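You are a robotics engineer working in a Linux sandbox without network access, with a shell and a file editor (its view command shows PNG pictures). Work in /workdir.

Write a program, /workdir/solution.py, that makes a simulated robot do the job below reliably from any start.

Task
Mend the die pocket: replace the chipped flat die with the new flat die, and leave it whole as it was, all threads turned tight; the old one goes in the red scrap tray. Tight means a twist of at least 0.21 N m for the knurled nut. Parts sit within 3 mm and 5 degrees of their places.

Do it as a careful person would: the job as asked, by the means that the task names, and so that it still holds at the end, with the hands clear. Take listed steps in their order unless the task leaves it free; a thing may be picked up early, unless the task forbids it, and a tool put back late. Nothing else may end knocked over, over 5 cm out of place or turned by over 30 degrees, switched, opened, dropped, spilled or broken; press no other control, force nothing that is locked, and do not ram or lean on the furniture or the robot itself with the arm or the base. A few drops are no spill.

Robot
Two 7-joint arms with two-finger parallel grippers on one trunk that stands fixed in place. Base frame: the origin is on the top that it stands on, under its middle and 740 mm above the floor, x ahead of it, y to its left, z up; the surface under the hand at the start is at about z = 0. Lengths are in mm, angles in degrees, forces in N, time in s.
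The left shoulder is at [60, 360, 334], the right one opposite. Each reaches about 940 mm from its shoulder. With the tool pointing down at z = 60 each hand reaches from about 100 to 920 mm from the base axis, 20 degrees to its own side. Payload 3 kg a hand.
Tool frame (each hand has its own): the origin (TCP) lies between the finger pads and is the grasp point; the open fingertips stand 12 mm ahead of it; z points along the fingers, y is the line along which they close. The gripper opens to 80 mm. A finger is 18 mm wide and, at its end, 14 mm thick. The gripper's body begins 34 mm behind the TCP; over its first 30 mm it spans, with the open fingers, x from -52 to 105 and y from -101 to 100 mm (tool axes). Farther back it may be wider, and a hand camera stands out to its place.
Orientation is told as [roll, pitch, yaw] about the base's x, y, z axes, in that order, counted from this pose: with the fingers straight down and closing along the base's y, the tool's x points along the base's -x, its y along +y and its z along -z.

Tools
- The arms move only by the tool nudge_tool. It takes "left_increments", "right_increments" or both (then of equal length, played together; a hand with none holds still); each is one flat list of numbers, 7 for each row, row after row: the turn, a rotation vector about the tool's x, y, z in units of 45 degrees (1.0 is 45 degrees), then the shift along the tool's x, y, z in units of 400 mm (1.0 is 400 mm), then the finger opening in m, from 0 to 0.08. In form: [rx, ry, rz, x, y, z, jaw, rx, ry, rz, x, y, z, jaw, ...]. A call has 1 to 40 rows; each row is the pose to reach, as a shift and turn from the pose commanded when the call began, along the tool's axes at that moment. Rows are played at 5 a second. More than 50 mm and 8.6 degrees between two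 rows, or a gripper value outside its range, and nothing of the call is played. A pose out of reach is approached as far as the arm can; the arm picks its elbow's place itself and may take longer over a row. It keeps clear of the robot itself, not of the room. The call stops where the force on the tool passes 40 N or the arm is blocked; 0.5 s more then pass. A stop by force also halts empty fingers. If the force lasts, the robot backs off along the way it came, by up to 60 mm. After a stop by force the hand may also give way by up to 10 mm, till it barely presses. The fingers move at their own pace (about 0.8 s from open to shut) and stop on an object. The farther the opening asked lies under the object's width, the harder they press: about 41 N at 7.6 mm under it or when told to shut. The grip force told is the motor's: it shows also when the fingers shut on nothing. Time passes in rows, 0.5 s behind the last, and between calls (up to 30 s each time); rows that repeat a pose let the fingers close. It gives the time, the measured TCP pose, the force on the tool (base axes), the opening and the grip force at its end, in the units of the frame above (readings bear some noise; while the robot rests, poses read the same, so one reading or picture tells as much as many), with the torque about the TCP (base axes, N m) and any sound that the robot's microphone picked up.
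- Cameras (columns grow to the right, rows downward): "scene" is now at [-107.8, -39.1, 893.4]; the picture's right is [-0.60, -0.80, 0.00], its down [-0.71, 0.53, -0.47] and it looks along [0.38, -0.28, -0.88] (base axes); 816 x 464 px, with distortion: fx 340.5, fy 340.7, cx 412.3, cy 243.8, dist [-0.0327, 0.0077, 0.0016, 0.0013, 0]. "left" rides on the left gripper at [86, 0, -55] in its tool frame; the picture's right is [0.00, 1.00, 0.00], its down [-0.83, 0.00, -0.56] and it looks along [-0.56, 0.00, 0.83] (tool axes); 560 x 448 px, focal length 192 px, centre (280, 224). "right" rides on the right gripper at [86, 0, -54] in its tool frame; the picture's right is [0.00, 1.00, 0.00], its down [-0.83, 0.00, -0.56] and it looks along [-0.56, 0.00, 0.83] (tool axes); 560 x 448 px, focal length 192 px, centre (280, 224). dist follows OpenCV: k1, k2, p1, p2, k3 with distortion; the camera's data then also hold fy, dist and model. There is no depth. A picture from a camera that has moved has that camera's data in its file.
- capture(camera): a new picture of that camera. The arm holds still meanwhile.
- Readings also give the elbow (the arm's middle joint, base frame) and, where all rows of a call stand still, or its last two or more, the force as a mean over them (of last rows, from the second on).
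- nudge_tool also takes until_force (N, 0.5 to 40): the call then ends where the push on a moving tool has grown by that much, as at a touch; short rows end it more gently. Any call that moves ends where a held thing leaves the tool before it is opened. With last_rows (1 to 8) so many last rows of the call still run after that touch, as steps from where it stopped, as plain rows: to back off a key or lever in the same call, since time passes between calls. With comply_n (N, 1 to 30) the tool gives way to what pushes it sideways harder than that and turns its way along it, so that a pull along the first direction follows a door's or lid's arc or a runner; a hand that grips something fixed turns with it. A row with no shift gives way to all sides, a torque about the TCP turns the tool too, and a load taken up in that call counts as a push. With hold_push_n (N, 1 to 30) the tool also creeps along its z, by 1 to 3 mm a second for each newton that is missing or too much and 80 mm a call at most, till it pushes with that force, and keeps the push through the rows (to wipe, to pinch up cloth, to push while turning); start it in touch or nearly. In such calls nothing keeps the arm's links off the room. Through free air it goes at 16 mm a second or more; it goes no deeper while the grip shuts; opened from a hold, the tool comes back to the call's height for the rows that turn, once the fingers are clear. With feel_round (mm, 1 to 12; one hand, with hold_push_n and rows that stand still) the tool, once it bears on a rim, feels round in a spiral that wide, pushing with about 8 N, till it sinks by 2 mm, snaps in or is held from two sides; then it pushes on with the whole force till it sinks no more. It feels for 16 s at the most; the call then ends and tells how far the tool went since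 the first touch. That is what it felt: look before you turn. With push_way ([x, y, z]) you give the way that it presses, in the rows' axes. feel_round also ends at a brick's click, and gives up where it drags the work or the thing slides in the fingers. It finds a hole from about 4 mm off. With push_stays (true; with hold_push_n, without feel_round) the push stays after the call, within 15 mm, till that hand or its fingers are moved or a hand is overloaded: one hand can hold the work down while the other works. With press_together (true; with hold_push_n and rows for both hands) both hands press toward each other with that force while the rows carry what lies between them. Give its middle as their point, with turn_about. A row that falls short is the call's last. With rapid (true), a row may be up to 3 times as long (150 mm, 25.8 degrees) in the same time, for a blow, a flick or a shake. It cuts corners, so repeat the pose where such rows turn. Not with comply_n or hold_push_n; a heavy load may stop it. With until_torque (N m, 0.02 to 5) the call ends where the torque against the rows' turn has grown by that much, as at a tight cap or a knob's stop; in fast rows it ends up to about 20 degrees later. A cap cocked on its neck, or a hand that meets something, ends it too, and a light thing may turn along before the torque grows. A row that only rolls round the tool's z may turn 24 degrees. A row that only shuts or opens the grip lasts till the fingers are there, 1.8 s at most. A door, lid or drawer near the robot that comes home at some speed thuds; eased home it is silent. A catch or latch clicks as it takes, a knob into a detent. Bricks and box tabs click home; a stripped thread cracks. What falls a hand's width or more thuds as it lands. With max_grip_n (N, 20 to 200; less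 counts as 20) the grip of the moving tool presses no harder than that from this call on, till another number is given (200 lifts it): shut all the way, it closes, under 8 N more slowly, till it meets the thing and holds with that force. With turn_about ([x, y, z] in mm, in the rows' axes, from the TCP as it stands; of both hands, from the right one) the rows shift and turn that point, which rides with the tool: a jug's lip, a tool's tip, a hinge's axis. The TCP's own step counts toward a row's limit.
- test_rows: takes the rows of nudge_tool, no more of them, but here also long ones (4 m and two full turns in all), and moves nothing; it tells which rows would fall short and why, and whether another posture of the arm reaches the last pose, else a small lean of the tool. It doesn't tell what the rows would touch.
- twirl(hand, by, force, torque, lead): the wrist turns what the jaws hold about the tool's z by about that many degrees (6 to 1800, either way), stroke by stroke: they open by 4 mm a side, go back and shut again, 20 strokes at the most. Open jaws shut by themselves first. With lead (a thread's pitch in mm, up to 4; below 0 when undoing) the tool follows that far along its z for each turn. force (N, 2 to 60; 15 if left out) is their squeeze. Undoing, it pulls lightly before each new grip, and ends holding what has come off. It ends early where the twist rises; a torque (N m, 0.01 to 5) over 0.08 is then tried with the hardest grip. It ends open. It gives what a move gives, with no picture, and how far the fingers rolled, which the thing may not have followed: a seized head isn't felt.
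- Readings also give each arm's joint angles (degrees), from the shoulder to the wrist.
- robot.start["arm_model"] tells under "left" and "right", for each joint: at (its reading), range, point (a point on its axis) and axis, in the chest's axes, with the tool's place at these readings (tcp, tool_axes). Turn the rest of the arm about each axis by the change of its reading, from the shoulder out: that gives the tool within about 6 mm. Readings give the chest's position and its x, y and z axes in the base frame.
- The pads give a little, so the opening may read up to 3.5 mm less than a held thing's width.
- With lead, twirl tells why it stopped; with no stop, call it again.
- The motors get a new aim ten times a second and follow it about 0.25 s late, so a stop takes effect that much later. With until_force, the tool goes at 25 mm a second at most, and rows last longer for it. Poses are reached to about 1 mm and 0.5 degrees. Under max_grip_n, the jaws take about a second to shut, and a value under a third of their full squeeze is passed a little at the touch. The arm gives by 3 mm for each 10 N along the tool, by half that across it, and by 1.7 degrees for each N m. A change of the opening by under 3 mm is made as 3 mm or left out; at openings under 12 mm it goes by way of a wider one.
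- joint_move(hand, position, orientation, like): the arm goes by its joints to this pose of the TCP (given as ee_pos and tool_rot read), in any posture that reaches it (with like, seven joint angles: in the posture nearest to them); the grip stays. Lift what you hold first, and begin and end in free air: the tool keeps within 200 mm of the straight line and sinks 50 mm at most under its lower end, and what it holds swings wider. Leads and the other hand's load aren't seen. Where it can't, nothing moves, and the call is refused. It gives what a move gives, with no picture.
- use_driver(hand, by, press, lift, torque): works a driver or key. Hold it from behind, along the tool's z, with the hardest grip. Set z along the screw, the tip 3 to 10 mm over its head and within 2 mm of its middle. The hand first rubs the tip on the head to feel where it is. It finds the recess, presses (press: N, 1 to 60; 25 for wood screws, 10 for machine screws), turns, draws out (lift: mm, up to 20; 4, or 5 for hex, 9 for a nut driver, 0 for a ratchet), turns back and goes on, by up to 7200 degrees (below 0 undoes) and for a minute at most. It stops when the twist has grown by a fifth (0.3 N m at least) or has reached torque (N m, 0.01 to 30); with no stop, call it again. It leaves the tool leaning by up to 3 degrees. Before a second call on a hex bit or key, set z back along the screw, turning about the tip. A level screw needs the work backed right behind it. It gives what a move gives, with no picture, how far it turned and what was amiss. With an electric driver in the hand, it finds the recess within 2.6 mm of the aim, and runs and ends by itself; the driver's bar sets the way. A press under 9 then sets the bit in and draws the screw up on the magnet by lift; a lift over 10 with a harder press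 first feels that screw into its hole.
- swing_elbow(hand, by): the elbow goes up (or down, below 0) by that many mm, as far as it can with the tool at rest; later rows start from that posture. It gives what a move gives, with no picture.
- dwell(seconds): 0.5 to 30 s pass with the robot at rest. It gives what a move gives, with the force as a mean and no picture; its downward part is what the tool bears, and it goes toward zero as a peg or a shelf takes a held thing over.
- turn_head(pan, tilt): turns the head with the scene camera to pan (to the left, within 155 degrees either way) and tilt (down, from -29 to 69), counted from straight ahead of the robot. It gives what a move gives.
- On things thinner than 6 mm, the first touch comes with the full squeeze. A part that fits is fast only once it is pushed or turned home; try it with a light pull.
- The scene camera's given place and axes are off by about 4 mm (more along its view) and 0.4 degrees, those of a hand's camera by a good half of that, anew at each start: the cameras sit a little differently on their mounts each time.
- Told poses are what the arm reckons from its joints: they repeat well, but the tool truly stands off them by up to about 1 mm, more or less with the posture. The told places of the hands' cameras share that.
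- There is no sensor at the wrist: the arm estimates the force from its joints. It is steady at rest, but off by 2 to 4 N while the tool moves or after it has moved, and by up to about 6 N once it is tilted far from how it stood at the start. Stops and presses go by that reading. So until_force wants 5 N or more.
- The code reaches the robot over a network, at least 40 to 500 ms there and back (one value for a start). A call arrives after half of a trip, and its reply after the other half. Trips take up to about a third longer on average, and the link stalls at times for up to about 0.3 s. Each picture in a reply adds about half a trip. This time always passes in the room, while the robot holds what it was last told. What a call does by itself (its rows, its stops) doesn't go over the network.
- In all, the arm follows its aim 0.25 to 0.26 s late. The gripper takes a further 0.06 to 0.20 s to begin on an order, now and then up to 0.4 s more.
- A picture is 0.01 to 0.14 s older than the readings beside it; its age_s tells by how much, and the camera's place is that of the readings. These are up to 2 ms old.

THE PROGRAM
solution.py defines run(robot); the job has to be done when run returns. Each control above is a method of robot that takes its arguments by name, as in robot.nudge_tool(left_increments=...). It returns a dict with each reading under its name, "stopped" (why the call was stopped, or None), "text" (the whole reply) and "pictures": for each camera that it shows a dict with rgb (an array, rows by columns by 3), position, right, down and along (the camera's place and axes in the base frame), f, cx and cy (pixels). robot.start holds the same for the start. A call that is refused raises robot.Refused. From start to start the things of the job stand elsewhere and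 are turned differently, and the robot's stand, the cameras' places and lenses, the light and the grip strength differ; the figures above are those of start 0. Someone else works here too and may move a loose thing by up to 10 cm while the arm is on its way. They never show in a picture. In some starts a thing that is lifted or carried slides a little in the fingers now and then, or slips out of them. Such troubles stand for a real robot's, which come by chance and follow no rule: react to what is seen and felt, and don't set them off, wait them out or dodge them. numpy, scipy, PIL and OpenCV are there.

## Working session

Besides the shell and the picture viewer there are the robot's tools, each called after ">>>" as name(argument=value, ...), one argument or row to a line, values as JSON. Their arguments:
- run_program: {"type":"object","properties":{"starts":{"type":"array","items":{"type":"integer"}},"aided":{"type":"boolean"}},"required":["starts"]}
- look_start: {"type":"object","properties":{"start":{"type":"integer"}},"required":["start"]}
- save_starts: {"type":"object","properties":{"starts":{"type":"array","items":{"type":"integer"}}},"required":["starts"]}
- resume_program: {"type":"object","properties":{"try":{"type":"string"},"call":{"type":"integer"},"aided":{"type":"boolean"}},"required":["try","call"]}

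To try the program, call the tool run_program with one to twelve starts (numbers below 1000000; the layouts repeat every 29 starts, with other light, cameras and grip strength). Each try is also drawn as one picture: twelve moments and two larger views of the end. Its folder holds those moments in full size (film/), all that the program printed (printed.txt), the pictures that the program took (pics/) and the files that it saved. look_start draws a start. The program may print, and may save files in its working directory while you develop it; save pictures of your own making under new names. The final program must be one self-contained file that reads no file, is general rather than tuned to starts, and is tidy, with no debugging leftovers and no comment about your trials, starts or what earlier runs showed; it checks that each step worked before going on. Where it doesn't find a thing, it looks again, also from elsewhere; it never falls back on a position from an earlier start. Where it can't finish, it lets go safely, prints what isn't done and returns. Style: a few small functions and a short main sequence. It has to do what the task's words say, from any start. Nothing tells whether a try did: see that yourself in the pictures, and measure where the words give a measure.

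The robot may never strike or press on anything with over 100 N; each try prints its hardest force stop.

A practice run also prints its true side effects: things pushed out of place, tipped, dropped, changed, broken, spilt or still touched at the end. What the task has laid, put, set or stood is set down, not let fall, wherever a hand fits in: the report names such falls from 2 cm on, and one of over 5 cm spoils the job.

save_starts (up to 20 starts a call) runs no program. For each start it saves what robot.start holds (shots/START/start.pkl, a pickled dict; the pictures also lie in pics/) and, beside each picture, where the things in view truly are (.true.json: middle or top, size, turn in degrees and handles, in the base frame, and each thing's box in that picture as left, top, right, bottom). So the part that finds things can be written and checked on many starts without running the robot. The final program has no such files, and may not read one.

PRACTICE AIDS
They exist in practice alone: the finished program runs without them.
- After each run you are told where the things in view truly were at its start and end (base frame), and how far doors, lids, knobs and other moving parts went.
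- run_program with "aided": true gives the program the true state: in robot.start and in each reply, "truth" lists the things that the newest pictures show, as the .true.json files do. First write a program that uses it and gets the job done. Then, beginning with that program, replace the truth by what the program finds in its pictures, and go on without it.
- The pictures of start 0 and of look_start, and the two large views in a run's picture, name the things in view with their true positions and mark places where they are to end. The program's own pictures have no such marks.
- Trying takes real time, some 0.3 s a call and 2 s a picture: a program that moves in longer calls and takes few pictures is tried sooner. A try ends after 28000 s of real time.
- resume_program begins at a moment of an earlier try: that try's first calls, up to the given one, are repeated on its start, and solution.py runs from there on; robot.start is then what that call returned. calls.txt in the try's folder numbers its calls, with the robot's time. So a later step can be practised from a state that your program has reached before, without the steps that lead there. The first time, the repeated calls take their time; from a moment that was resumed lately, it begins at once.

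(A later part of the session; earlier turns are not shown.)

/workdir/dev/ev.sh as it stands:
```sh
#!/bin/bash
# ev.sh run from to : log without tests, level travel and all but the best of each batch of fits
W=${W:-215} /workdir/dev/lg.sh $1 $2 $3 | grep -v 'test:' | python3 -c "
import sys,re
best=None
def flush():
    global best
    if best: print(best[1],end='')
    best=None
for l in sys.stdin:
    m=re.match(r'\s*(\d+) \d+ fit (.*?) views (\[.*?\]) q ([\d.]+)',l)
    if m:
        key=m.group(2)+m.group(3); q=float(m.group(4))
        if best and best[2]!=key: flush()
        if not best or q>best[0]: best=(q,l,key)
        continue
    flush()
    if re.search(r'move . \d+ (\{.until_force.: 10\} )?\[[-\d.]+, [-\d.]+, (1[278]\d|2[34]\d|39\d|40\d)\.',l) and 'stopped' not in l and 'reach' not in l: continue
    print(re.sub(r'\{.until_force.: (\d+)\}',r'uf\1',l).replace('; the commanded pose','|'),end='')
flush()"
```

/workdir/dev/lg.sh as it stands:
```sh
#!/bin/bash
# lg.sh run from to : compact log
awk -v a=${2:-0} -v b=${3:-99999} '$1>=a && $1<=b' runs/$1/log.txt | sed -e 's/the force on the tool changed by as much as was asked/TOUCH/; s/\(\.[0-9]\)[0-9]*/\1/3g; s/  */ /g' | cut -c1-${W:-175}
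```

```bash
cd /workdir; dev/ev.sh 032_start62 322 490 | grep -v 'move r 1 \|move l 1 ' | cut -c1-205 | awk '!(/CHOOSE_GRIP|LIFT/)' | head -110
```

```text
 322 603 APPROACH new die (221.3 119.8 30.0 | 149.1 0.0 0.0) 36.0
 326 612 move l 2 uf10 [220.4, 119.5, 71.7] [-0.4, 0.0, 149.1] F [1.4, 0.0, -1.0] Mz -0.2 gap 35.8 0.1 
 327 612 fit new die views [52] q 0.70 (221.2 119.4 17.0 | 149.3 0.0 0.0) moved [-0.1 -0.4 0. ] ERR [-0.8 -0.6 0. ] yaw -0.7 tilt 0 
 329 618 move l 2 uf10 [220.9, 119.5, 30.5] [-0.4, -0.2, 149.5] F [3.0, 1.0, -1.7] Mz 0.0 gap 35.8 0.1 
 330 618 fit new die views [53] q 0.71 (221.2 119.4 17.0 | 149.1 0.0 -0.0) moved [-0. -0.1 0. ] ERR [-0.8 -0.6 0. ] yaw -0.9 tilt 0 
 331 621 move l 2 [220.5, 119.9, 30.8] [0.0, 0.2, 149.5] F [1.3, 2.4, 2.6] Mz -0.0 gap 19.8 37.3 
 332 623 move l 2 uf13 [221.4, 119.1, 54.6] [0.1, 0.0, 149.5] F [1.6, 0.1, -2.2] Mz 0.0 gap 20.8 0.1 stopped in row 2 (left hand): TOUCH| now lies on the row's line, as far along as
 333 625 move l 2 [220.5, 119.1, 54.7] [0.1, 0.0, 149.5] F [1.8, 0.3, -2.3] Mz -0.0 gap 31.0 0.0 
 333 625 PRINT Trying again: the new die does not come free.
 333 625 BACK_OFF new die
 334 627 move l 2 [220.5, 119.2, 54.7] [0.1, 0.0, 149.5] F [1.8, 0.4, -2.3] Mz -0.0 gap 39.0 0.1 
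 335 629 move l 2 [220.6, 119.8, 96.5] [0.1, 0.1, 149.5] F [0.8, 0.7, -3.9] Mz -0.1 gap 39.0 0.1 
 336 629 fit new die views [54] q 0.72 (223.0 118.9 17.0 | 149.5 0.0 -0.0) moved [ 1.8 -0.5 0. ] ERR [-0. -0.1 0. ] yaw -0.5 tilt 0 
 338 629 APPROACH new die (223.0 118.9 30.0 | 149.5 0.0 0.0) 36.0
 341 637 move l 2 uf10 [222.5, 119.1, 72.0] [0.0, -0.1, 149.5] F [1.5, -0.2, -0.9] Mz 0.0 gap 36.0 0.0 
 342 637 fit new die views [55] q 0.70 (222.3 118.6 17.0 | 149.7 0.0 0.0) moved [-0.7 -0.3 0. ] ERR [-0.7 -0.4 0. ] yaw -0.3 tilt 0 
 344 642 move l 2 uf10 [222.3, 118.4, 29.9] [-0.1, 0.1, 149.5] F [1.6, 0.3, -3.1] Mz 0.0 gap 36.0 0.0 
 345 642 fit new die views [56] q 0.61 (222.3 119.0 17.0 | 149.3 0.0 0.0) moved [-0. 0.4 0. ] ERR [-0.7 -0. 0. ] yaw -0.7 tilt 0 
 346 644 move l 2 [222.2, 118.5, 30.0] [0.0, 0.1, 149.5] F [1.6, 0.1, -3.4] Mz 0.0 gap 19.8 36.9 
 347 647 move l 2 uf13 [222.2, 118.6, 67.2] [0.0, 0.1, 149.5] F [3.0, 0.1, -6.9] Mz 0.0 gap 19.8 37.1 left hand out of reach, approached as far as the arm can: row 2 (row 2: joint 4 at its end (1 is a
 348 647 fit new die views [57] q 0.73 (221.9 119.0 55.1 | 149.2 -0.9 0.1) moved [-0. 0.3 0.8] ERR [-1.1 0. 0.1] yaw -0.8 tilt 0 hold (0.5 -0.2 -12.1 | -0.3 -1.0 0.1)
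 348 647 PUT new die die pocket
 354 657 move l 2 uf10 [221.0, 119.5, 72.0] [0.2, 0.3, 150.2] F [1.1, 0.6, -6.7] Mz 0.0 gap 19.8 36.9 
 355 657 fit new die views [58] q 0.83 (221.0 119.8 60.1 | 150.0 -0.6 0.3) moved [ 0.3 -0. 0.2] ERR [-1. -0.2 1.1] yaw -0.0 tilt 0 hold (0.3 -0.3 -11.9 | -0.2 -0.9 0.1)
 357 663 move l 8 uf6 [220.0, 117.7, 30.0] [-0.2, 0.1, 150.1] F [1.5, -0.8, -6.0] Mz -0.0 gap 19.8 36.6 stopped in row 8 (left hand): TOUCH| now lies on the row's line, as far along
 358 665 move l 2 [220.2, 118.7, 30.0] [-0.2, 0.2, 150.1] F [1.1, -1.4, -0.9] Mz -0.1 gap 29.9 0.0 
 359 667 move l 2 [219.4, 119.4, 66.1] [-0.2, 0.1, 150.1] F [2.4, 0.0, -2.6] Mz -0.0 gap 29.9 0.0 left hand out of reach, approached as far as the arm can: row 2 (row 2: joint 4 at its end (1 is at the sho
 360 667 fit new die views [59] q 0.71 (220.1 119.2 17.0 | 149.7 0.0 0.0) moved [ 0.1 -0.8 0. ] ERR [-0.9 0.2 0. ] yaw -0.3 tilt 0 
 363 667 APPROACH new die (220.1 119.2 30.0 | 149.7 0.0 -0.0) 36.0
 366 676 move l 2 uf10 [220.3, 119.9, 73.2] [0.1, 0.0, 149.8] F [1.2, -0.8, -3.5] Mz 0.1 gap 35.8 0.0 
 367 676 fit new die views [60] q 0.75 (220.1 119.1 17.0 | 150.0 0.0 -0.0) moved [ 0. -0.1 0. ] ERR [-0.9 0.1 0. ] yaw 0.0 tilt 0 
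 369 681 move l 2 uf10 [219.5, 118.3, 29.4] [-0.2, 0.2, 150.3] F [-0.5, -1.1, -2.7] Mz -0.0 gap 35.8 0.0 
 370 681 fit new die views [61] q 0.70 (219.9 119.0 17.0 | 149.6 0.0 0.0) moved [-0.2 -0.1 0. ] ERR [-1.1 -0. 0. ] yaw -0.4 tilt 0 
 371 684 move l 2 [219.4, 118.6, 29.4] [-0.1, 0.2, 150.3] F [-1.7, 0.4, -0.5] Mz 0.0 gap 19.8 36.7 
 372 687 move l 2 uf13 [219.1, 118.9, 66.4] [-0.1, 0.1, 150.3] F [1.7, -0.6, -6.7] Mz -0.1 gap 19.8 36.8 left hand out of reach, approached as far as the arm can: row 2 (row 2: joint 4 at its end (1 i
 373 687 fit new die views [62] q 0.62 (219.2 119.0 54.7 | 149.6 -1.1 0.1) moved [0.1 0.1 0.8] ERR [-0.8 0. -0.3] yaw -0.4 tilt 0 hold (-0.0 -0.2 -11.7 | -0.7 -1.2 0.2)
 373 687 PUT new die die pocket
 379 696 move l 2 uf10 [220.6, 120.7, 71.9] [-0.2, 0.0, 149.8] F [2.6, -0.2, -5.2] Mz 0.0 gap 19.8 37.1 
 380 696 fit new die views [63] q 0.80 (220.7 121.0 60.0 | 149.1 -1.2 0.0) moved [-0.1 0.1 -0.2] ERR [-1.3 -0. 0. ] yaw -0.9 tilt 0 hold (0.1 -0.2 -11.9 | -0.7 -1.2 0.2)
 382 702 move l 8 uf6 [219.8, 118.1, 30.7] [0.2, -0.3, 150.2] F [0.7, 0.2, -6.0] Mz -0.0 gap 19.8 37.3 stopped in row 8 (left hand): TOUCH| now lies on the row's line, as far along 
 383 704 move l 2 [219.7, 119.0, 30.8] [0.2, -0.3, 150.2] F [0.7, -0.4, -1.1] Mz -0.0 gap 29.9 0.1 
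 384 706 move l 2 [219.5, 119.8, 65.9] [0.2, -0.3, 150.2] F [1.1, -1.1, -2.1] Mz -0.0 gap 29.9 0.1 left hand out of reach, approached as far as the arm can: row 2 (row 2: joint 4 at its end (1 is at the sh
 385 706 fit new die views [64] q 0.73 (219.8 118.9 17.0 | 150.0 0.0 0.0) moved [-0.2 -1.1 0. ] ERR [-0.2 -0.1 0. ] yaw -0.0 tilt 0 
 391 706 APPROACH new die (225.8 115.3 30.0 | 150.0 0.0 -0.0) 36.0
 395 719 move l 2 uf10 [225.7, 115.0, 72.0] [0.0, 0.0, 149.8] F [0.4, -0.3, -2.8] Mz 0.0 gap 35.8 0.1 
 396 719 fit new die views [65] q 0.79 (219.7 118.4 17.0 | 149.8 0.0 -0.0) moved [-0. -0.4 0. ] ERR [-0.3 -0.6 0. ] yaw -0.2 tilt 0 
 398 724 move l 2 uf10 [225.8, 114.8, 30.3] [-0.1, 0.1, 149.8] F [3.9, 1.7, -1.1] Mz 0.1 gap 35.8 0.1 
 399 724 fit new die views [66] q 0.63 (219.8 119.2 17.0 | 149.4 0.0 0.0) moved [0.1 0.7 0. ] ERR [-0.2 0.2 0. ] yaw -0.6 tilt 0 
 400 726 move l 2 [225.5, 114.8, 30.1] [0.0, 0.0, 149.8] F [0.6, 5.3, 6.1] Mz 0.1 gap 19.8 37.0 
 401 729 move l 2 uf13 [225.6, 115.4, 69.0] [0.3, 0.3, 149.8] F [-0.4, -1.7, -7.1] Mz -0.2 gap 19.8 37.1 left hand out of reach, approached as far as the arm can: row 2 (row 2: joint 4 at its end (1 i
 402 729 fit new die views [67] q 0.80 (218.9 119.5 56.1 | 149.4 -0.9 0.4) moved [-0.4 0.5 0.5] ERR [-1.1 0.5 0.1] yaw -0.6 tilt 0 hold (8.0 -0.2 -12.8 | -0.4 -1.2 0.1)
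 402 729 PUT new die die pocket
 408 740 fit new die views [68] q 0.86 (162.8 -43.5 75.5 | -136.0 0.6 -0.3) moved [0.8 0.6 0.6] ERR [-1.2 -0.5 1.5] yaw -0.0 tilt 1 hold (7.0 -0.2 -12.3 | -0.0 -0.7 0.0)
 408 740 fit die pocket views [68] q 0.78 (166.7 -50.2 8.0 | -136.0 0.0 0.0) moved [-0.3 -0.9 0. ] ERR [-1.3 -0.2 -0. ] yaw 0.0 tilt 0 
 410 746 move l 8 uf6 [167.4, -40.8, 46.4] [0.0, 0.3, -136.1] F [2.9, 1.5, -5.6] Mz -0.0 gap 19.8 36.9 stopped in row 7 (left hand): TOUCH| now lies on the row's line, as far along 
 411 748 move l 2 [167.4, -40.9, 46.3] [0.0, 0.3, -136.1] F [3.1, 0.8, -2.9] Mz 0.0 gap 29.9 0.1 
 412 749 move l 2 [167.9, -40.6, 88.5] [0.0, 0.3, -136.1] F [1.1, 1.2, -2.9] Mz -0.1 gap 29.9 0.0 
 413 749 fit die pocket views [69] q 0.81 (166.8 -49.7 8.0 | -136.3 0.0 0.0) moved [0.1 0.5 0. ] ERR [-1.2 0.3 -0. ] yaw -0.3 tilt 0 
 413 749 fit new die views [69] q 0.88 (162.7 -45.5 33.0 | -135.8 0.0 0.0) moved [ 0.5 -0.7 0. ] ERR [-0.3 0.5 -0. ] yaw 0.2 tilt 0 
 415 749 APPROACH clamp (339.8 0.4 13.7 | -30.5 0.0 -0.0) 42.4
 419 762 move l 2 uf10 [339.5, 1.1, 56.0] [0.0, -0.1, -30.3] F [1.0, 0.6, -0.2] Mz -0.0 gap 42.9 0.0 
 420 762 fit clamp views [70] q 0.96 (339.8 0.4 6.0 | -30.4 0.0 -0.0) moved [ 0. -0. 0.] ERR [-0.2 -0.6 0. ] yaw -0.4 tilt 0 
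 422 766 move l 2 uf10 [340.2, 0.9, 13.6] [0.0, -0.1, -30.3] F [0.7, -1.2, -1.6] Mz 0.0 gap 42.9 0.1 
 423 766 fit clamp views [71] q 0.76 (340.1 -0.1 6.0 | -29.7 0.0 0.0) moved [ 0.3 -0.5 0. ] ERR [ 0.1 -1.1 0. ] yaw 0.3 tilt 0 
 424 769 move l 2 [340.1, 1.0, 13.6] [0.0, 0.0, -30.3] F [0.2, -1.1, -1.6] Mz 0.0 gap 25.8 37.0 
 425 772 move l 2 uf13 [340.0, 1.3, 55.5] [0.0, -0.1, -30.3] F [1.0, -1.0, -3.9] Mz -0.1 gap 25.8 37.2 
 426 772 fit clamp views [72] q 0.93 (340.5 0.7 48.0 | -29.8 -0.4 0.0) moved [ 0.2 -0.4 0.1] ERR [ 0.5 -1.3 -0. ] yaw 0.2 tilt 0 hold (0.7 -0.2 -7.5 | 0.5 -0.3 0.0)
 426 772 PUT clamp die pocket
 432 779 fit clamp views [73] q 0.80 (202.5 -39.9 97.9 | -46.5 0.1 -0.2) moved [ 0.1 -0.1 -0.1] ERR [ 0.5 -0.9 -0.1] yaw 0.5 tilt 0 hold (0.9 -0.2 -7.6 | 0.5 -0.4 0.0)
 432 779 fit die pocket views [73] q 0.64 (167.2 -50.5 8.0 | -136.0 0.0 0.0) moved [ 0.4 -0.8 0. ] ERR [-0.8 -0.5 -0. ] yaw 0.0 tilt 0 
 434 784 move l 8 uf6 [203.0, -39.4, 76.0] [-0.2, 0.4, -46.5] F [2.5, -1.0, -2.1] Mz -0.1 gap 25.8 37.2 stopped in row 1 (left hand): TOUCH| now lies on the row's line, as far along
 435 784 fit clamp views [74] q 0.63 (202.7 -39.5 69.0 | -46.0 -0.5 -0.1) moved [-0.7 0.7 0.6] ERR [-0.3 -0.5 0. ] yaw -0.0 tilt 0 hold (-0.1 -0.3 -7.0 | 0.5 -0.9 0.1)
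 436 799 move l 3 {'hold_push_n': 8, 'push_way': [-0.006981260297961552, 0.003490566350511031, 0.9], 'feel_round': 3} [203.4, -39.4, 63.4] [0.1, 0.4, -46.7] F [1.5, -2.0, -3.5] Mz 0.0 gap 25.8 37.0 stopped
 437 801 move l 2 [203.4, -39.4, 63.3] [0.1, 0.4, -46.7] F [0.6, -0.4, -2.0] Mz 0.0 gap 35.7 0.0 
 438 802 move l 2 [203.0, -39.1, 105.2] [0.0, 0.3, -46.7] F [2.4, 0.4, -2.4] Mz -0.1 gap 35.7 0.0 
 439 802 fit die pocket views [75] q 0.70 (166.9 -49.5 8.0 | -136.4 0.0 0.0) moved [-0.3 1. 0. ] ERR [-1.1 -0.5 -0. ] yaw -0.4 tilt 0 
 439 802 fit clamp views [75] q 0.87 (203.1 -39.4 56.0 | -47.2 0.0 0.0) moved [ 0.5 -0.4 0. ] ERR [-0.9 -0.4 -0. ] yaw -0.2 tilt 0 
 442 802 APPROACH clamp (348.1 -303.9 13.3 | -30.6 -0.9 1.0) 33.4
 449 820 move l 2 uf10 [348.7, -303.8, 54.5] [0.8, -0.8, -30.6] F [1.5, -0.3, -1.2] Mz 0.0 gap 32.6 0.0 
 450 820 fit clamp views [76] q 0.62 (338.1 -298.9 7.5 | -30.1 -9.1 1.0) moved [ 1. -1.7 0.8] ERR [-3.9 1.1 1.5] yaw -0.1 tilt 0 
 452 824 move l 2 uf10 [349.6, -305.3, 14.3] [0.8, 0.8, -29.8] F [1.0, -0.5, -0.3] Mz -0.0 gap 32.6 0.0 
 453 824 fit clamp views [77] q 0.48 (335.9 -297.4 8.4 | -29.3 -7.8 1.0) moved [-2.2 1.5 0.9] ERR [-6.1 2.6 2.4] yaw 0.7 tilt 0 
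 454 827 move l 2 [349.6, -305.3, 13.3] [1.2, 1.0, -29.8] F [0.0, -0.3, 0.1] Mz -0.0 gap 25.8 37.0 
 455 830 move l 2 uf13 [348.9, -305.1, 55.5] [1.2, 0.9, -29.8] F [2.1, -0.6, -2.7] Mz -0.0 gap 25.8 37.5 
 456 830 fit clamp views [78] q 0.43 (335.5 -297.2 50.3 | -29.4 -8.2 1.4) moved [ 0.3 -0.1 0.7] ERR [-6.5 2.8 2.3] yaw 0.6 tilt 0 hold (-15.5 0.1 -5.4 | 0.6 -9.1 0.2)
 456 830 PUT clamp die pocket
 466 843 fit clamp views [79] q 0.36 (154.1 -83.7 95.0 | -46.6 2.9 0.2) moved [-0.2 0.2 -3.2] ERR [-4.9 4.3 2. ] yaw 0.4 tilt 5 hold (-15.3 0.0 -8.6 | 0.6 -6.5 0.2)
 466 843 fit die pocket views [79] q 0.80 (167.3 -49.0 8.0 | -136.8 0.0 0.0) moved [0.4 0.5 0. ] ERR [-0.7 -0. -0. ] yaw -0.8 tilt 0 
 468 847 move l 8 uf6 [166.4, -96.1, 86.2] [-0.5, 8.9, -47.2] F [1.4, -0.3, -1.0] Mz -0.0 gap 25.8 37.0 stopped in row 1 (left hand): TOUCH| now lies on the row's line, as far along
 469 847 fit clamp views [80] q 0.34 (156.1 -84.8 79.1 | -46.6 2.2 -0.2) moved [ 0.6 -0.6 -4.2] ERR [-3.9 4.2 0.1] yaw 0.4 tilt 5 hold (-14.0 0.2 -9.4 | 0.5 -6.7 0.2)
 470 855 move l 3 {'hold_push_n': 8, 'push_way': [-0.15471038629946812, 0.008621466839605331, 0.9], 'feel_round': 3} [163.0, -91.9, 65.2] [-0.2, 8.1, -47.1] F [1.6, -0.4, -1.5] Mz 0.1 gap 25.8 36.9 stopped
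 471 855 fit clamp views [81] q 0.60 (151.7 -79.8 61.9 | -46.6 -2.4 0.1) moved [-0.4 0.3 -0.2] ERR [-5.3 4.2 3.9] yaw 0.4 tilt 4 hold (-16.0 -0.0 -5.7 | 0.5 -10.5 0.2)
 472 862 move l 3 {'hold_push_n': 8, 'push_way': [-0.14090123193758264, 0.0034558274819132748, 0.9], 'feel_round': 3} [162.3, -92.1, 65.0] [0.0, 8.0, -46.3] F [2.3, 0.2, -1.0] Mz 0.0 gap 25.8 37.0 stopped 
 473 862 fit clamp views [82] q 0.62 (150.7 -80.0 61.8 | -45.8 -2.3 0.3) moved [-0.1 0.2 0.2] ERR [-5.3 5. 3.8] yaw 0.2 tilt 4 hold (-16.2 0.0 -5.5 | 0.5 -10.3 0.2)
 473 862 PRINT Trying again: the clamp does not go down into its place.
 473 862 BACK_OFF clamp
 474 864 move l 2 [162.7, -91.7, 106.8] [0.0, 8.1, -46.3] F [1.0, -0.2, -3.4] Mz 0.0 gap 25.8 37.0 
 474 864 PUT clamp die pocket
 480 870 fit clamp views [83] q 0.36 (155.8 -84.8 95.3 | -46.8 3.5 -0.2) moved [ 0.2 -0.3 -3.1] ERR [-5.2 4.2 1.3] yaw 0.2 tilt 6 hold (-15.3 0.0 -8.4 | 0.5 -6.7 0.2)
 480 870 fit die pocket views [83] q 0.80 (167.3 -49.3 8.0 | -136.6 0.0 0.0) moved [ 0. -0.3 0. ] ERR [-0.7 -0.3 -0. ] yaw -0.6 tilt 0 
 482 874 move l 8 uf6 [166.5, -96.9, 86.0] [0.0, 10.3, -47.3] F [1.4, 0.3, -2.2] Mz 0.1 gap 25.8 37.3 stopped in row 1 (left hand): TOUCH| now lies on the row's line, as far along a
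 483 874 fit clamp views [84] q 0.37 (155.6 -85.1 80.1 | -46.8 4.0 0.3) moved [ 0.5 -0.6 -3.4] ERR [-4.4 3.9 1.1] yaw 0.2 tilt 6 hold (-14.8 -0.0 -8.7 | 0.5 -6.3 0.2)
 484 881 move l 3 {'hold_push_n': 8, 'push_way': [-0.1788022151163496, -0.0, 0.9], 'feel_round': 3} [162.4, -92.3, 71.2] [-0.1, 9.7, -47.2] F [0.1, 0.5, -0.8] Mz 0.0 gap 25.8 37.1 stopped in row 3 (left ha
 485 881 fit clamp views [85] q 0.53 (151.7 -80.9 67.0 | -46.7 -2.0 0.2) moved [ 0.7 -1. -1.5] ERR [-4.3 4.1 3. ] yaw 0.3 tilt 6 hold (-14.7 -0.1 -6.8 | 0.5 -11.7 0.2)
 486 886 move l 3 {'hold_push_n': 8, 'push_way': [-0.16848937956500257, 0.0017203762249651255, 0.9], 'feel_round': 3} [162.8, -92.3, 65.2] [-0.1, 9.0, -47.1] F [1.8, 0.6, -2.0] Mz 0.1 gap 25.8 37.2 stopped
 487 886 fit clamp views [86] q 0.56 (152.0 -81.0 61.0 | -46.7 -2.6 0.2) moved [-0.1 0. 0.2] ERR [-4. 3. 3.] yaw 0.3 tilt 5 hold (-14.8 -0.2 -6.6 | 0.4 -11.6 0.2)
 487 886 PRINT Trying again: the clamp does not go down into its place.
 487 886 BACK_OFF clamp
 488 889 move l 2 [162.1, -91.8, 107.0] [-0.1, 9.1, -47.1] F [1.3, 0.3, -3.3] Mz 0.0 gap 25.8 37.4 
 488 889 PUT clamp die pocket
```

```bash
cd /workdir; wc -l src/*.py; cat src/1_shapes.py src/2_vision.py
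```

```text
  218 src/1_shapes.py
  213 src/2_vision.py
   67 src/3_bench.py
  195 src/4_arm.py
  490 src/5_job.py
 1183 total
"""Mend the die pocket: nuts and clamps off, chipped die to the tray, new die in, clamps and nuts on.

Lengths are in mm and angles in degrees. Poses are 4 x 4 matrices in the base frame. A hand's frame
is its tool frame turned half round about y, so that a hand pointing down has its z axis up.
"""
from collections import namedtuple
from contextlib import suppress
from functools import partial
from itertools import chain, product

import cv2
import numpy as np
from scipy.ndimage import grey_closing
from scipy.spatial.transform import Rotation


class Mishap(Exception):
    """A step did not work; it can be tried again after a fresh look."""


class GiveUp(Exception):
    """The job cannot be finished."""


# ---------------------------------------------------------------- geometry

def frame(x=0., y=0., z=0., yaw=0., pitch=0., roll=0.):
    pose = np.eye(4)
    pose[:3, :3] = Rotation.from_euler('ZYX', [yaw, pitch, roll], degrees=True).as_matrix()
    pose[:3, 3] = x, y, z
    return pose


def nudged(pose, step, axes=np.eye(3)):
    """The pose(s) shifted by step[:3] and turned about their origin by step[3:], both along axes."""
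    out = np.array(pose)
    out[..., :3, :3] = Rotation.from_rotvec(step[..., 3:] @ axes.T, degrees=True).as_matrix() @ out[..., :3, :3]
    out[..., :3, 3] += step[..., :3] @ axes.T
    return out


def raised(pose, height):
    return frame(z=height) @ pose


def placed(pose, points):
    return points @ np.swapaxes(pose[..., :3, :3], -1, -2) + pose[..., None, :3, 3]


def relative(origin, pose):
    return np.linalg.inv(origin) @ pose


def tilt(pose):
    return np.degrees(np.arccos(np.clip(pose[..., 2, 2], -1, 1)))


def yaw_of(pose):
    return np.degrees(np.arctan2(pose[1, 0], pose[0, 0]))


def wrap(angle):
    return (angle + 180) % 360 - 180


def grid(*axes):
    return np.array(list(product(*axes)), float)


# ---------------------------------------------------------------- the things of the job

WOOD, BLUE, RED, YELLOW, GREY, DARK = 1, 2, 4, 8, 16, 32
METAL = GREY | DARK
CORNERS = grid((-1, 1), (-1, 1), (-1, 1))
FLIPS = [frame(), frame(yaw=180), frame(roll=180), frame(pitch=180)]
RESTS = [frame(), frame(roll=90), frame(pitch=90)]
QUARTERS = [frame(yaw=yaw) @ flip @ rest for rest in RESTS for flip in FLIPS for yaw in (0, 90)]
SPINS = [frame(yaw=yaw) for yaw in range(0, 360, 15)]

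# A box or an upright cylinder. edges names the ones that show well: 'outline', 'top', 'level', 'all' or none.
Solid = namedtuple('Solid', 'centre size colours edges round', defaults=('', False))
Box = namedtuple('Box', 'pose half colours', defaults=(0,))
Mark = namedtuple('Mark', 'picture line')       # at two pixels to the mm, with the width of its dark lines

POCKET = [Solid((0, 0, 0), (148.4, 90.6, 16), BLUE, 'outline')] + [
    solid for side in (-1, 1) for solid in (
        Solid((33.2 * side, 24.1, 25), (28.2, 39.8, 34), METAL, 'top'),     # post
        Solid((53.4 * side, -10, 15.4), (11, 28, 14.8), METAL, 'top'),      # end stop
        Solid((33.1 * side, -21.5, 11.5), (23, 5.8, 7), METAL, 'top'),      # front lip
        Solid((33.1 * side, 16, 55), (8, 8, 26), METAL),                    # stud
        Solid((33.1 * side, 34, 47), (6, 6, 10), METAL))]                   # pin
TRAY = [Solid((0, 0, 0), (161, 100, 26), RED, 'outline')]                   # as its rounded rim makes it look
TRAY_WALLS = [Solid((0, 0, -11), (160, 100, 4), RED)] + [
    solid for side in (-1, 1) for solid in (Solid((77 * side, 0, 2), (6, 100, 30), RED),
                                            Solid((0, 47 * side, 2), (160, 6, 30), RED))]
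OLD_DIE = [Solid((0, 0, 0), (90, 20, 34), METAL | RED, 'all')]
NEW_DIE = [Solid((0, 0, 0), (90, 20, 34), METAL, 'all')]
CLAMP = [Solid((0, 0, 0), (50.4, 26.4, 12), YELLOW, 'level'),
         Solid((-1, 0, 0), (8.3, 8.3, 12), METAL, 'all', True),             # hole for the stud
         Solid((17, 0, 0), (6.5, 6.5, 12), METAL, 'all', True)]             # hole for the pin
NUT = [Solid((0, 0, 0), (27.8, 27.8, 10), DARK, 'outline', True),
       Solid((0, 0, -8), (15, 15, 6), DARK, '', True),                      # collar
       Solid((0, 0, -3), (8.5, 8.5, 16), METAL, 'all', True)]               # bore

STAND = [Solid((0, 0, 225), (80, 80, 450), METAL)] + [                      # the robot's mast and its arms' feet
    Solid((x, 360 * side, size[2] / 2), size, METAL) for side in (-1, 1)
    for x, size in ((60, (140, 90, 300)), (20, (190, 130, 300)), (-10, (165, 186, 15)))]
HAND = [Solid((9, 0, 74), (86, 202, 80), 0), Solid((-68, 0, 74), (74, 50, 80), 0), Solid((0, 0, 184), (96, 96, 140), 0)]

DIE_SEAT = frame(0, -6.8, 25)
CLAMP_SEATS = [frame(33.1 * side, 17.1, 48, yaw=90) for side in (-1, 1)]
NUT_SEATS = [frame(33.1 * side, 16.1, 65) for side in (-1, 1)]
THREAD, PITCH, TIGHT = 7.5, 1.25, 0.21      # a nut's travel and lead in mm, its least twist in N m
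WHOLE = POCKET + [solids[0]._replace(centre=seat[:3, 3], size=abs(seat[:3, :3]) @ solids[0].size)
                  for solids, seats in ((OLD_DIE, [DIE_SEAT]), (CLAMP, CLAMP_SEATS), (NUT, NUT_SEATS)) for seat in seats]


def edge_points(solid):
    """Rows of [point, normal of one face, normal of the other] along a solid's edges."""
    half, axes = np.divide(solid.size, 2), np.eye(3)
    if solid.round:
        turns = np.linspace(0, 2 * np.pi, int(1.6 * solid.size[0]), endpoint=False)
        rows = [(half * (out + cap), out, cap) for cap in (axes[2], -axes[2])
                for out in np.c_[np.cos(turns), np.sin(turns), 0 * turns]]
    else:
        rows = [(half * (a * axes[k - 1] + b * axes[k - 2]) + along * axes[k], a * axes[k - 1], b * axes[k - 2])
                for k, a, b in product(range(3), (-1, 1), (-1, 1))
                for along in np.linspace(3 - half[k], half[k] - 3, int(half[k] / 1.3))]
    return [(point + solid.centre, a, b) for point, a, b in rows
            if {'top': a[2] + b[2] > 0, 'level': a[2] + b[2] != 0}.get(solid.edges, True)]


class Thing:
    """A rigid thing. Its first solid is its body; twins are the turns that leave it as it was."""

    def __init__(self, name, solids, twins=FLIPS[:1], loose=True, walls=None, mark=None):
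        self.name, self.solids, self.walls, self.twins = name, solids, walls or solids, np.array(twins)
        self.half, self.colours, self.round = np.divide(solids[0].size, 2), solids[0].colours, solids[0].round
        self.loose = loose          # whether it is handled, and so may come to lie any way up
        self.mark = mark            # what its top face shows, which tells its ends apart
        self.seat = None            # its place on the pocket
        self.fell = False           # whether it came to where it is by a fall
        self.trail = []             # where it has been set down
        self.host = self.offset = None
        rows = [(row, k, solid.edges != 'outline') for k, solid in enumerate(solids) if solid.edges
                for row in edge_points(solid)]
        self.edges, self.owners, self.creases = map(np.array, zip(*rows))

    @property
    def pose(self):
        if self.host is None:
            return self.offset
        return None if self.host.pose is None else self.host.pose @ self.offset

    def place(self, pose, host=None):
        """Note where it is, and which hand or thing it moves with."""
        self.host, self.offset = host, pose if host is None else relative(host.pose, pose)

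    def is_at(self, pose, distance, angle):
        misses = relative(pose, self.pose @ self.twins)
        angles = tilt(misses) if self.round else np.degrees(Rotation.from_matrix(misses[:, :3, :3]).magnitude())
        return np.linalg.norm(misses[0, :3, 3]) < distance and angles.min() < angle

    def depth(self, pose):
        """How far it reaches below its middle."""
        up = pose[..., 2, :3]
        spread = np.stack([np.hypot(up[..., 0], up[..., 1]), 0 * up[..., 1], up[..., 2]], -1) if self.round else up
        return np.max([abs(spread) @ solid.size / 2 - up @ solid.centre for solid in self.solids], axis=0)

    def upward(self, pose):
        """The direction, in its own frame, that will point up once it is let go like this on the table."""
        up = pose[2, :3]
        sides = np.array([(*up[:2], 0), (0, 0, up[2])]) if self.round else np.diag(up)
        side = sides[(np.linalg.norm(sides, axis=1) / self.half[-len(sides):]).argmax()]
        return side / np.linalg.norm(side)

    def tip(self, pose):
        """By what angle it will tip once it is let go like this."""
        return np.degrees(np.arccos(min(self.upward(pose) @ pose[2, :3], 1)))

    def turns_left(self, pose):
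        """How often it must be turned over in the hand to get it from there the right way up."""
        up = self.upward(pose)
        return 0 if (self.twins[:, 2, :3] @ up).max() > .9 else 1 if up[0] else 2

    def rested(self, pose):
        axis = np.cross(pose[:3, :3] @ self.upward(pose), (0, 0, 1))
        pose = nudged(pose, np.r_[0, 0, 0, axis / (np.linalg.norm(axis) + 1e-9) * self.tip(pose)])
        return raised(pose, self.depth(pose) - pose[2, 3])


def boxes(pose, solids):
    return [Box(pose @ frame(*solid.centre), np.divide(solid.size, 2), solid.colours) for solid in solids]


def hand_boxes(jaw):
    """The two finger pads and their links, then the gripper's body, its camera and the wrist, in the hand's frame."""
    fingers = [box for side in (-1, 1) for box in (
        Box(frame(0, side * (jaw / 2 + 7.5), -1), np.array((9, 7, 11))),
        Box(frame(0, side * (jaw / 2 + 20), 25, roll=-30 * side), np.array((8, 7, 17))))]
    return fingers + boxes(frame(), HAND)


def clearance(poses, carried, fixed):
    """For each pose of a frame that carries boxes, how far at least they stay from the fixed ones."""
    a, b = np.array([box.half for box in carried]), np.array([box.half for box in fixed])[:, None, None]
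    between = (np.linalg.inv([box.pose for box in fixed])[:, None, None] @ np.reshape(poses, (-1, 1, 4, 4))
               @ np.array([box.pose for box in carried]))
    turn, shift = between[..., :3, :3], between[..., :3, 3]
    along_fixed = abs(shift) - b - (abs(turn) * a[:, None]).sum(-1)
    along_carried = abs((turn * shift[..., None]).sum(-2)) - a - (abs(turn) * b[..., None]).sum(-2)
    return np.maximum(along_fixed, along_carried).max(-1).min((0, 2))


def clamp_mark():
    x, y = np.meshgrid(np.arange(-23, 23.1, .5), np.arange(-8, 8.1, .5))
    return Mark(np.float32((np.hypot(x + 1, y) > 4.5) & (np.hypot(x - 17, y) > 3.7)), 6)

# ---------------------------------------------------------------- seeing

def classify(rgb):
    """Each pixel's colour class, white-balanced on the wooden table."""
    image = cv2.GaussianBlur(np.float32(rgb), (0, 0), .7) + 4
    tint, wood_tint = np.log(image[..., ::2] / image[..., 1:2]), np.array([.21, -.33])
    off = np.linalg.norm(tint - wood_tint, axis=2)
    wood = np.median(image[off <= max(.17, off.min())], axis=0)
    red, blue = np.moveaxis(tint - np.log(wood[::2] / wood[1]) + wood_tint, 2, 0)
    tests = [blue - red > .22, (red > .45) & (blue > -.4), blue < -.62, red - blue > .3, image[..., 1] > .62 * wood[1]]
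    return np.uint8(np.select(tests, [BLUE, RED, YELLOW, WOOD, GREY], DARK))


def read(image, pixels):
    """The image's values at sub-pixel places; zero outside it."""
    places = np.float32(pixels).reshape(-1, pixels.shape[-2], 2)
    return cv2.remap(image, places, None, cv2.INTER_LINEAR).reshape(pixels.shape[:-1] + image.shape[2:])


def told_pose(picture):
    pose = frame(*picture['position'])
    pose[:3, :3] = Rotation.from_matrix(np.c_[picture['right'], picture['down'], picture['along']]).as_matrix()
    return pose


class View:
    """A picture and the place it was taken from."""

    def __init__(self, picture, pose, hand=None, jaw=None):
        rgb, self.pose = picture['rgb'], pose
        self.focal, self.centre = picture['f'], np.array([picture['cx'], picture['cy']]) - .5
        if 'dist' in picture:
            lens = np.array([[self.focal, 0, self.centre[0]], [0, self.focal, self.centre[1]], [0, 0, 1]])
            rgb = cv2.undistort(rgb, lens, np.array(picture['dist'], float))
        self.tones = cv2.GaussianBlur(16 * np.sqrt(np.float32(rgb) + 10), (0, 0), .7)
        self.colours = classify(rgb)
        self.open = np.ones(rgb.shape[:2], np.uint8)
        if hand is not None:        # the gripper's body and fingers hide a part of the picture
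            self.open[-58:] = 0
            for box in hand_boxes(jaw)[:4]:
                self.open[self.shadow(placed(hand @ box.pose, CORNERS * box.half), 2)] = 0

    def project(self, points, mount=np.eye(4)):
        seen = placed(np.linalg.inv(self.pose @ mount), points)
        return np.clip(seen[..., :2] / np.maximum(seen[..., 2:], 1) * self.focal + self.centre, -5000, 5000)

    def unproject(self, pixels, heights):
        rays = np.c_[(pixels - self.centre) / self.focal, np.ones(len(pixels))] @ self.pose[:3, :3].T
        return self.pose[:3, 3] + rays * ((heights - self.pose[2, 3]) / np.minimum(rays[:, 2], -.01))[:, None]

    def shadow(self, points, margin=0):
        """The pixels that the hull of these points covers."""
        mask, hull = np.zeros_like(self.open), cv2.convexHull(np.int32(self.project(points).round()))
        cv2.fillConvexPoly(mask, hull, 1)
        if margin:
            cv2.polylines(mask, [hull], True, 1, 2 * margin)
        return mask > 0

    def expected(self, solids):
        """For each pixel, the colours that these boxes may give it."""
        colours = np.zeros_like(self.open)
        for pose, half, colour in solids:
            colours[self.shadow(placed(pose, CORNERS * half), 2)] |= colour
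        return colours

    def face(self, pose, thing, shape):
        """The middle of the thing's top face at two pixels to the mm, or None if it is turned away."""
        eye = relative(pose, self.pose)[:3, 3]
        if eye[2] - thing.half[2] < .25 * np.linalg.norm(eye):
            return None
        y, x = (np.indices(shape) - (np.array(shape)[:, None, None] - 1) / 2) / 2
        return read(self.tones, self.project(placed(pose, np.dstack([x, y, 0 * x + thing.half[2] + .8]))))[..., 1].copy()


def blocked(points, eye, solids):
    """For each box and point, whether the box stands between the point and the eye."""
    back = np.linalg.inv([pose for pose, _, _ in solids])
    half = np.array([half for _, half, _ in solids])[:, None] - .2
    start = placed(back, points)
    ray = placed(back, eye[None]) - start + 1e-9
    a, b = (-half - start) / ray, (half - start) / ray
    return np.minimum(a, b).max(axis=2).clip(0) < np.maximum(a, b).min(axis=2).clip(None, 1)


def match_edges(view, thing, pose, others, mount, reach):
    """The thing's visible edge points, each with its normal in the picture and the nearest real edge."""
    points, eye = placed(pose, thing.edges[:, 0]), (view.pose @ mount)[:3, 3]
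    faces = thing.edges[:, 1:] @ pose[:3, :3].T
    facing = np.einsum('nfk,nk->nf', faces, eye - points) > 0
    hidden = blocked(points, eye, boxes(pose, thing.solids) + others)
    hidden[thing.owners, np.arange(len(points))] = False
    pixels = view.project(points, mount)
    seen = facing.any(1) & (thing.creases | ~facing.all(1)) & ~hidden.any(0) & (read(view.open, pixels) > 0)
    along = view.project(points + .1 * np.cross(faces[:, 0], faces[:, 1]), mount) - pixels
    normals = along[:, ::-1] * (1, -1) / (np.linalg.norm(along, axis=1, keepdims=True) + 1e-9)
    steps = np.arange(-reach - .75, reach + .8, .25)
    profile = read(view.tones, pixels[:, None] + steps[:, None] * normals[:, None])
    slope, steps = np.linalg.norm(profile[:, 4:] - profile[:, :-4], axis=2), steps[3:-3]
    peaks = (slope[:, 1:-1] >= slope[:, :-2]) & (slope[:, 1:-1] > slope[:, 2:])
    strength = slope[:, 1:-1] * peaks * np.exp(-.5 * (steps / reach) ** 2)
    found = pixels + steps[strength.argmax(1), None] * normals
    weight = np.clip(strength.max(1) / 25, 0, 1) * (strength.max(1) > 6)
    return thing.edges[seen, 0], normals[seen], found[seen], weight[seen]


Fit = namedtuple('Fit', 'quality pose mount')


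def refine(thing, views, others, guess, give, axes=np.eye(3), mount_give=(0,) * 6):
    """Fit the thing's edges to the pictures. give says how far the guess may be off along and about axes."""
    give, state = np.r_[give, mount_give], np.zeros(12)

    def unpack(state):
        return nudged(guess, (state * give)[:6], axes), nudged(np.eye(4), (state * give)[6:])

    def misses(state):
        pose, mount = unpack(state)
        return np.concatenate([((view.project(placed(pose, points), mount) - found) * normals).sum(1)
                               for view, (points, normals, found, _) in zip(views, matches)])

    for reach in (20, 14, 10, 7, 5, 4, 3, 2, 1.5)[0 if give[0] > 5 else 3:]:
        matches = [match_edges(view, thing, unpack(state)[0], others, unpack(state)[1], reach) for view in views]
        strength = np.concatenate([match[3] for match in matches])
        if len(strength) < 15:
            return Fit(0, guess, np.eye(4))
        miss = misses(state)
        slopes = np.array([misses(state + .01 * step) - miss for step in np.eye(12)]).T / .01
        for _ in range(4):
            weight = 80 * len(views) / len(miss) * strength / (1 + (3 * miss / reach) ** 2)
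            step = np.linalg.solve(slopes.T * weight @ slopes + np.eye(12), slopes.T * weight @ miss + state)
            state, miss = state - step, miss - slopes @ step
    pose, mount = unpack(state)
    return Fit(np.mean((strength > 0) & (abs(miss) < 1)) * colour_match(thing, views, others, pose), pose, mount)


def colour_match(thing, views, others, pose):
    """The share of the thing's outline that has its colours; a half counts in full, as metal mirrors."""
    right = total = 0
    for view in views:
        area = view.shadow(placed(pose, CORNERS * thing.half * .85)) & (view.open > 0)
        own = view.colours & thing.colours > 0
        right += np.sum(area & own)
        total += np.sum(area & (own | (view.colours & view.expected(others) & (METAL | YELLOW) == 0)))
    return min(1, 2 * right / max(total, 1))


FACE_POINTS = np.array([[np.roll([1, (2 * n + 1) / 34 - 1, (2 * (21 * n % 34) + 1) / 34 - 1], k)
                         for n in range(34)] for k in range(3)])


def covered(view, image, poses, half):
    """For each pose and each of the three faces that a box shows, the image summed over it, in square mm."""
    eye = placed(np.linalg.inv(poses), view.pose[None, :3, 3])[:, 0]
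    areas = abs(eye) / np.linalg.norm(eye, axis=1, keepdims=True) * 4 * half.prod() / half
    points = (FACE_POINTS * (half * np.sign(eye))[:, None, None]).reshape(len(poses), -1, 3)
    return read(image, view.project(placed(poses, points))).reshape(len(poses), 3, 34, -1).mean(2) * areas[..., None]


def bulky(mask, radius):
    """The parts of the mask that are wide enough for a disc of this radius."""
    core = cv2.distanceTransform(np.uint8(mask), cv2.DIST_L2, 3) > radius
    return cv2.distanceTransform(np.uint8(~core), cv2.DIST_L2, 3) < 1.2 * radius


def search(thing, views, others, on_table, lying):
    """Three poses, the best first, that cover patches of the thing's colours which no other thing accounts for.

    The thing is taken to be lying on the table, or else to lean anyhow.
    """
    random, inner, outer, seeds, taken = np.random.default_rng(0), [], [], [], []
    for view in views:
        odd = (view.colours & (view.expected(others) | WOOD) == 0) & (view.open > 0)
        own = odd & (view.colours & thing.colours > 0)
        bare = ~own & (view.colours & (WOOD | BLUE | RED) > 0) & (view.open > 0)
        own &= ~bulky(odd, 1.5 * thing.half[1:].sum() * view.focal / view.pose[2, 3])
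        inner.append(np.float32(np.dstack([1. * own + odd - .1 * bare, -.9 * bare])))
        outer.append(np.float32(odd))
        chance = own.ravel() + 1e-9
        picks = random.choice(len(chance), 4000 // len(views), p=chance / chance.sum())
        poses = nudged(np.array(RESTS)[random.integers(3 if thing.loose else 1, size=len(picks))],
                       np.outer(random.uniform(0, 360, len(picks)), (0, 0, 0, 0, 0, 1)))
        heights = thing.depth(poses) + (0 if lying else random.uniform(0, 70, len(picks)))
        poses[:, :3, 3] = view.unproject(np.c_[picks % own.shape[1], picks // own.shape[1]], heights)
        seeds.append(poses)
    for _ in range(3):
        poses, give = np.vstack(seeds), np.array((1, 1, 0, 0, 0, 2) if lying else (1, 1, 1, 2, 2, 2))
        for spread in (7, 6, 5, 4, 3, 2, 1.5, 1, .7, .5):
            within = sum(covered(view, image, poses, thing.half) for view, image in zip(views, inner))
            around = sum(covered(view, image, poses, thing.half + 9) for view, image in zip(views, outer))
            scores = (within[..., 0] + within[..., 1] * poses[:, 2, :3] ** 2 - around[..., 0]).sum(1)   # sides mirror
            middles = poses[:, :3, 3]
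            barred = [np.linalg.norm(middles - place, axis=1) < 2 * thing.half[0] for place in taken]
            scores[np.any([middles[:, 2] < thing.depth(poses) - 2, ~on_table(middles), *barred], axis=0)] = -np.inf
            best = poses[np.argsort(-scores)[:40]]
            poses = np.vstack([best, nudged(np.repeat(best, 25, 0), random.normal(size=(1000, 6)) * give * spread)])
        taken.append(best[0, :3, 3])
        yield best[0]


def dark_lines(picture, line):
    dark = cv2.morphologyEx(picture, cv2.MORPH_BLACKHAT, np.ones((4 * line + 1,) * 2, np.uint8))
    return dark - cv2.GaussianBlur(dark, (0, 0), line)


def shows_mark(thing, views, pose):
    """1 if the thing's mark is seen where this pose puts it, -1 if it is missing there, 0 if that cannot be seen."""
    if thing.mark is None:
        return 0
    faces = [view.face(pose @ twin, thing, np.add(thing.mark.picture.shape, (8, 16)))
             for view in views for twin in thing.twins]
    matches = [cv2.matchTemplate(dark_lines(face, thing.mark.line), dark_lines(*thing.mark), cv2.TM_CCOEFF_NORMED).max()
               for face in faces if face is not None]
    return np.sign(max(matches, default=.6) - .6)
```

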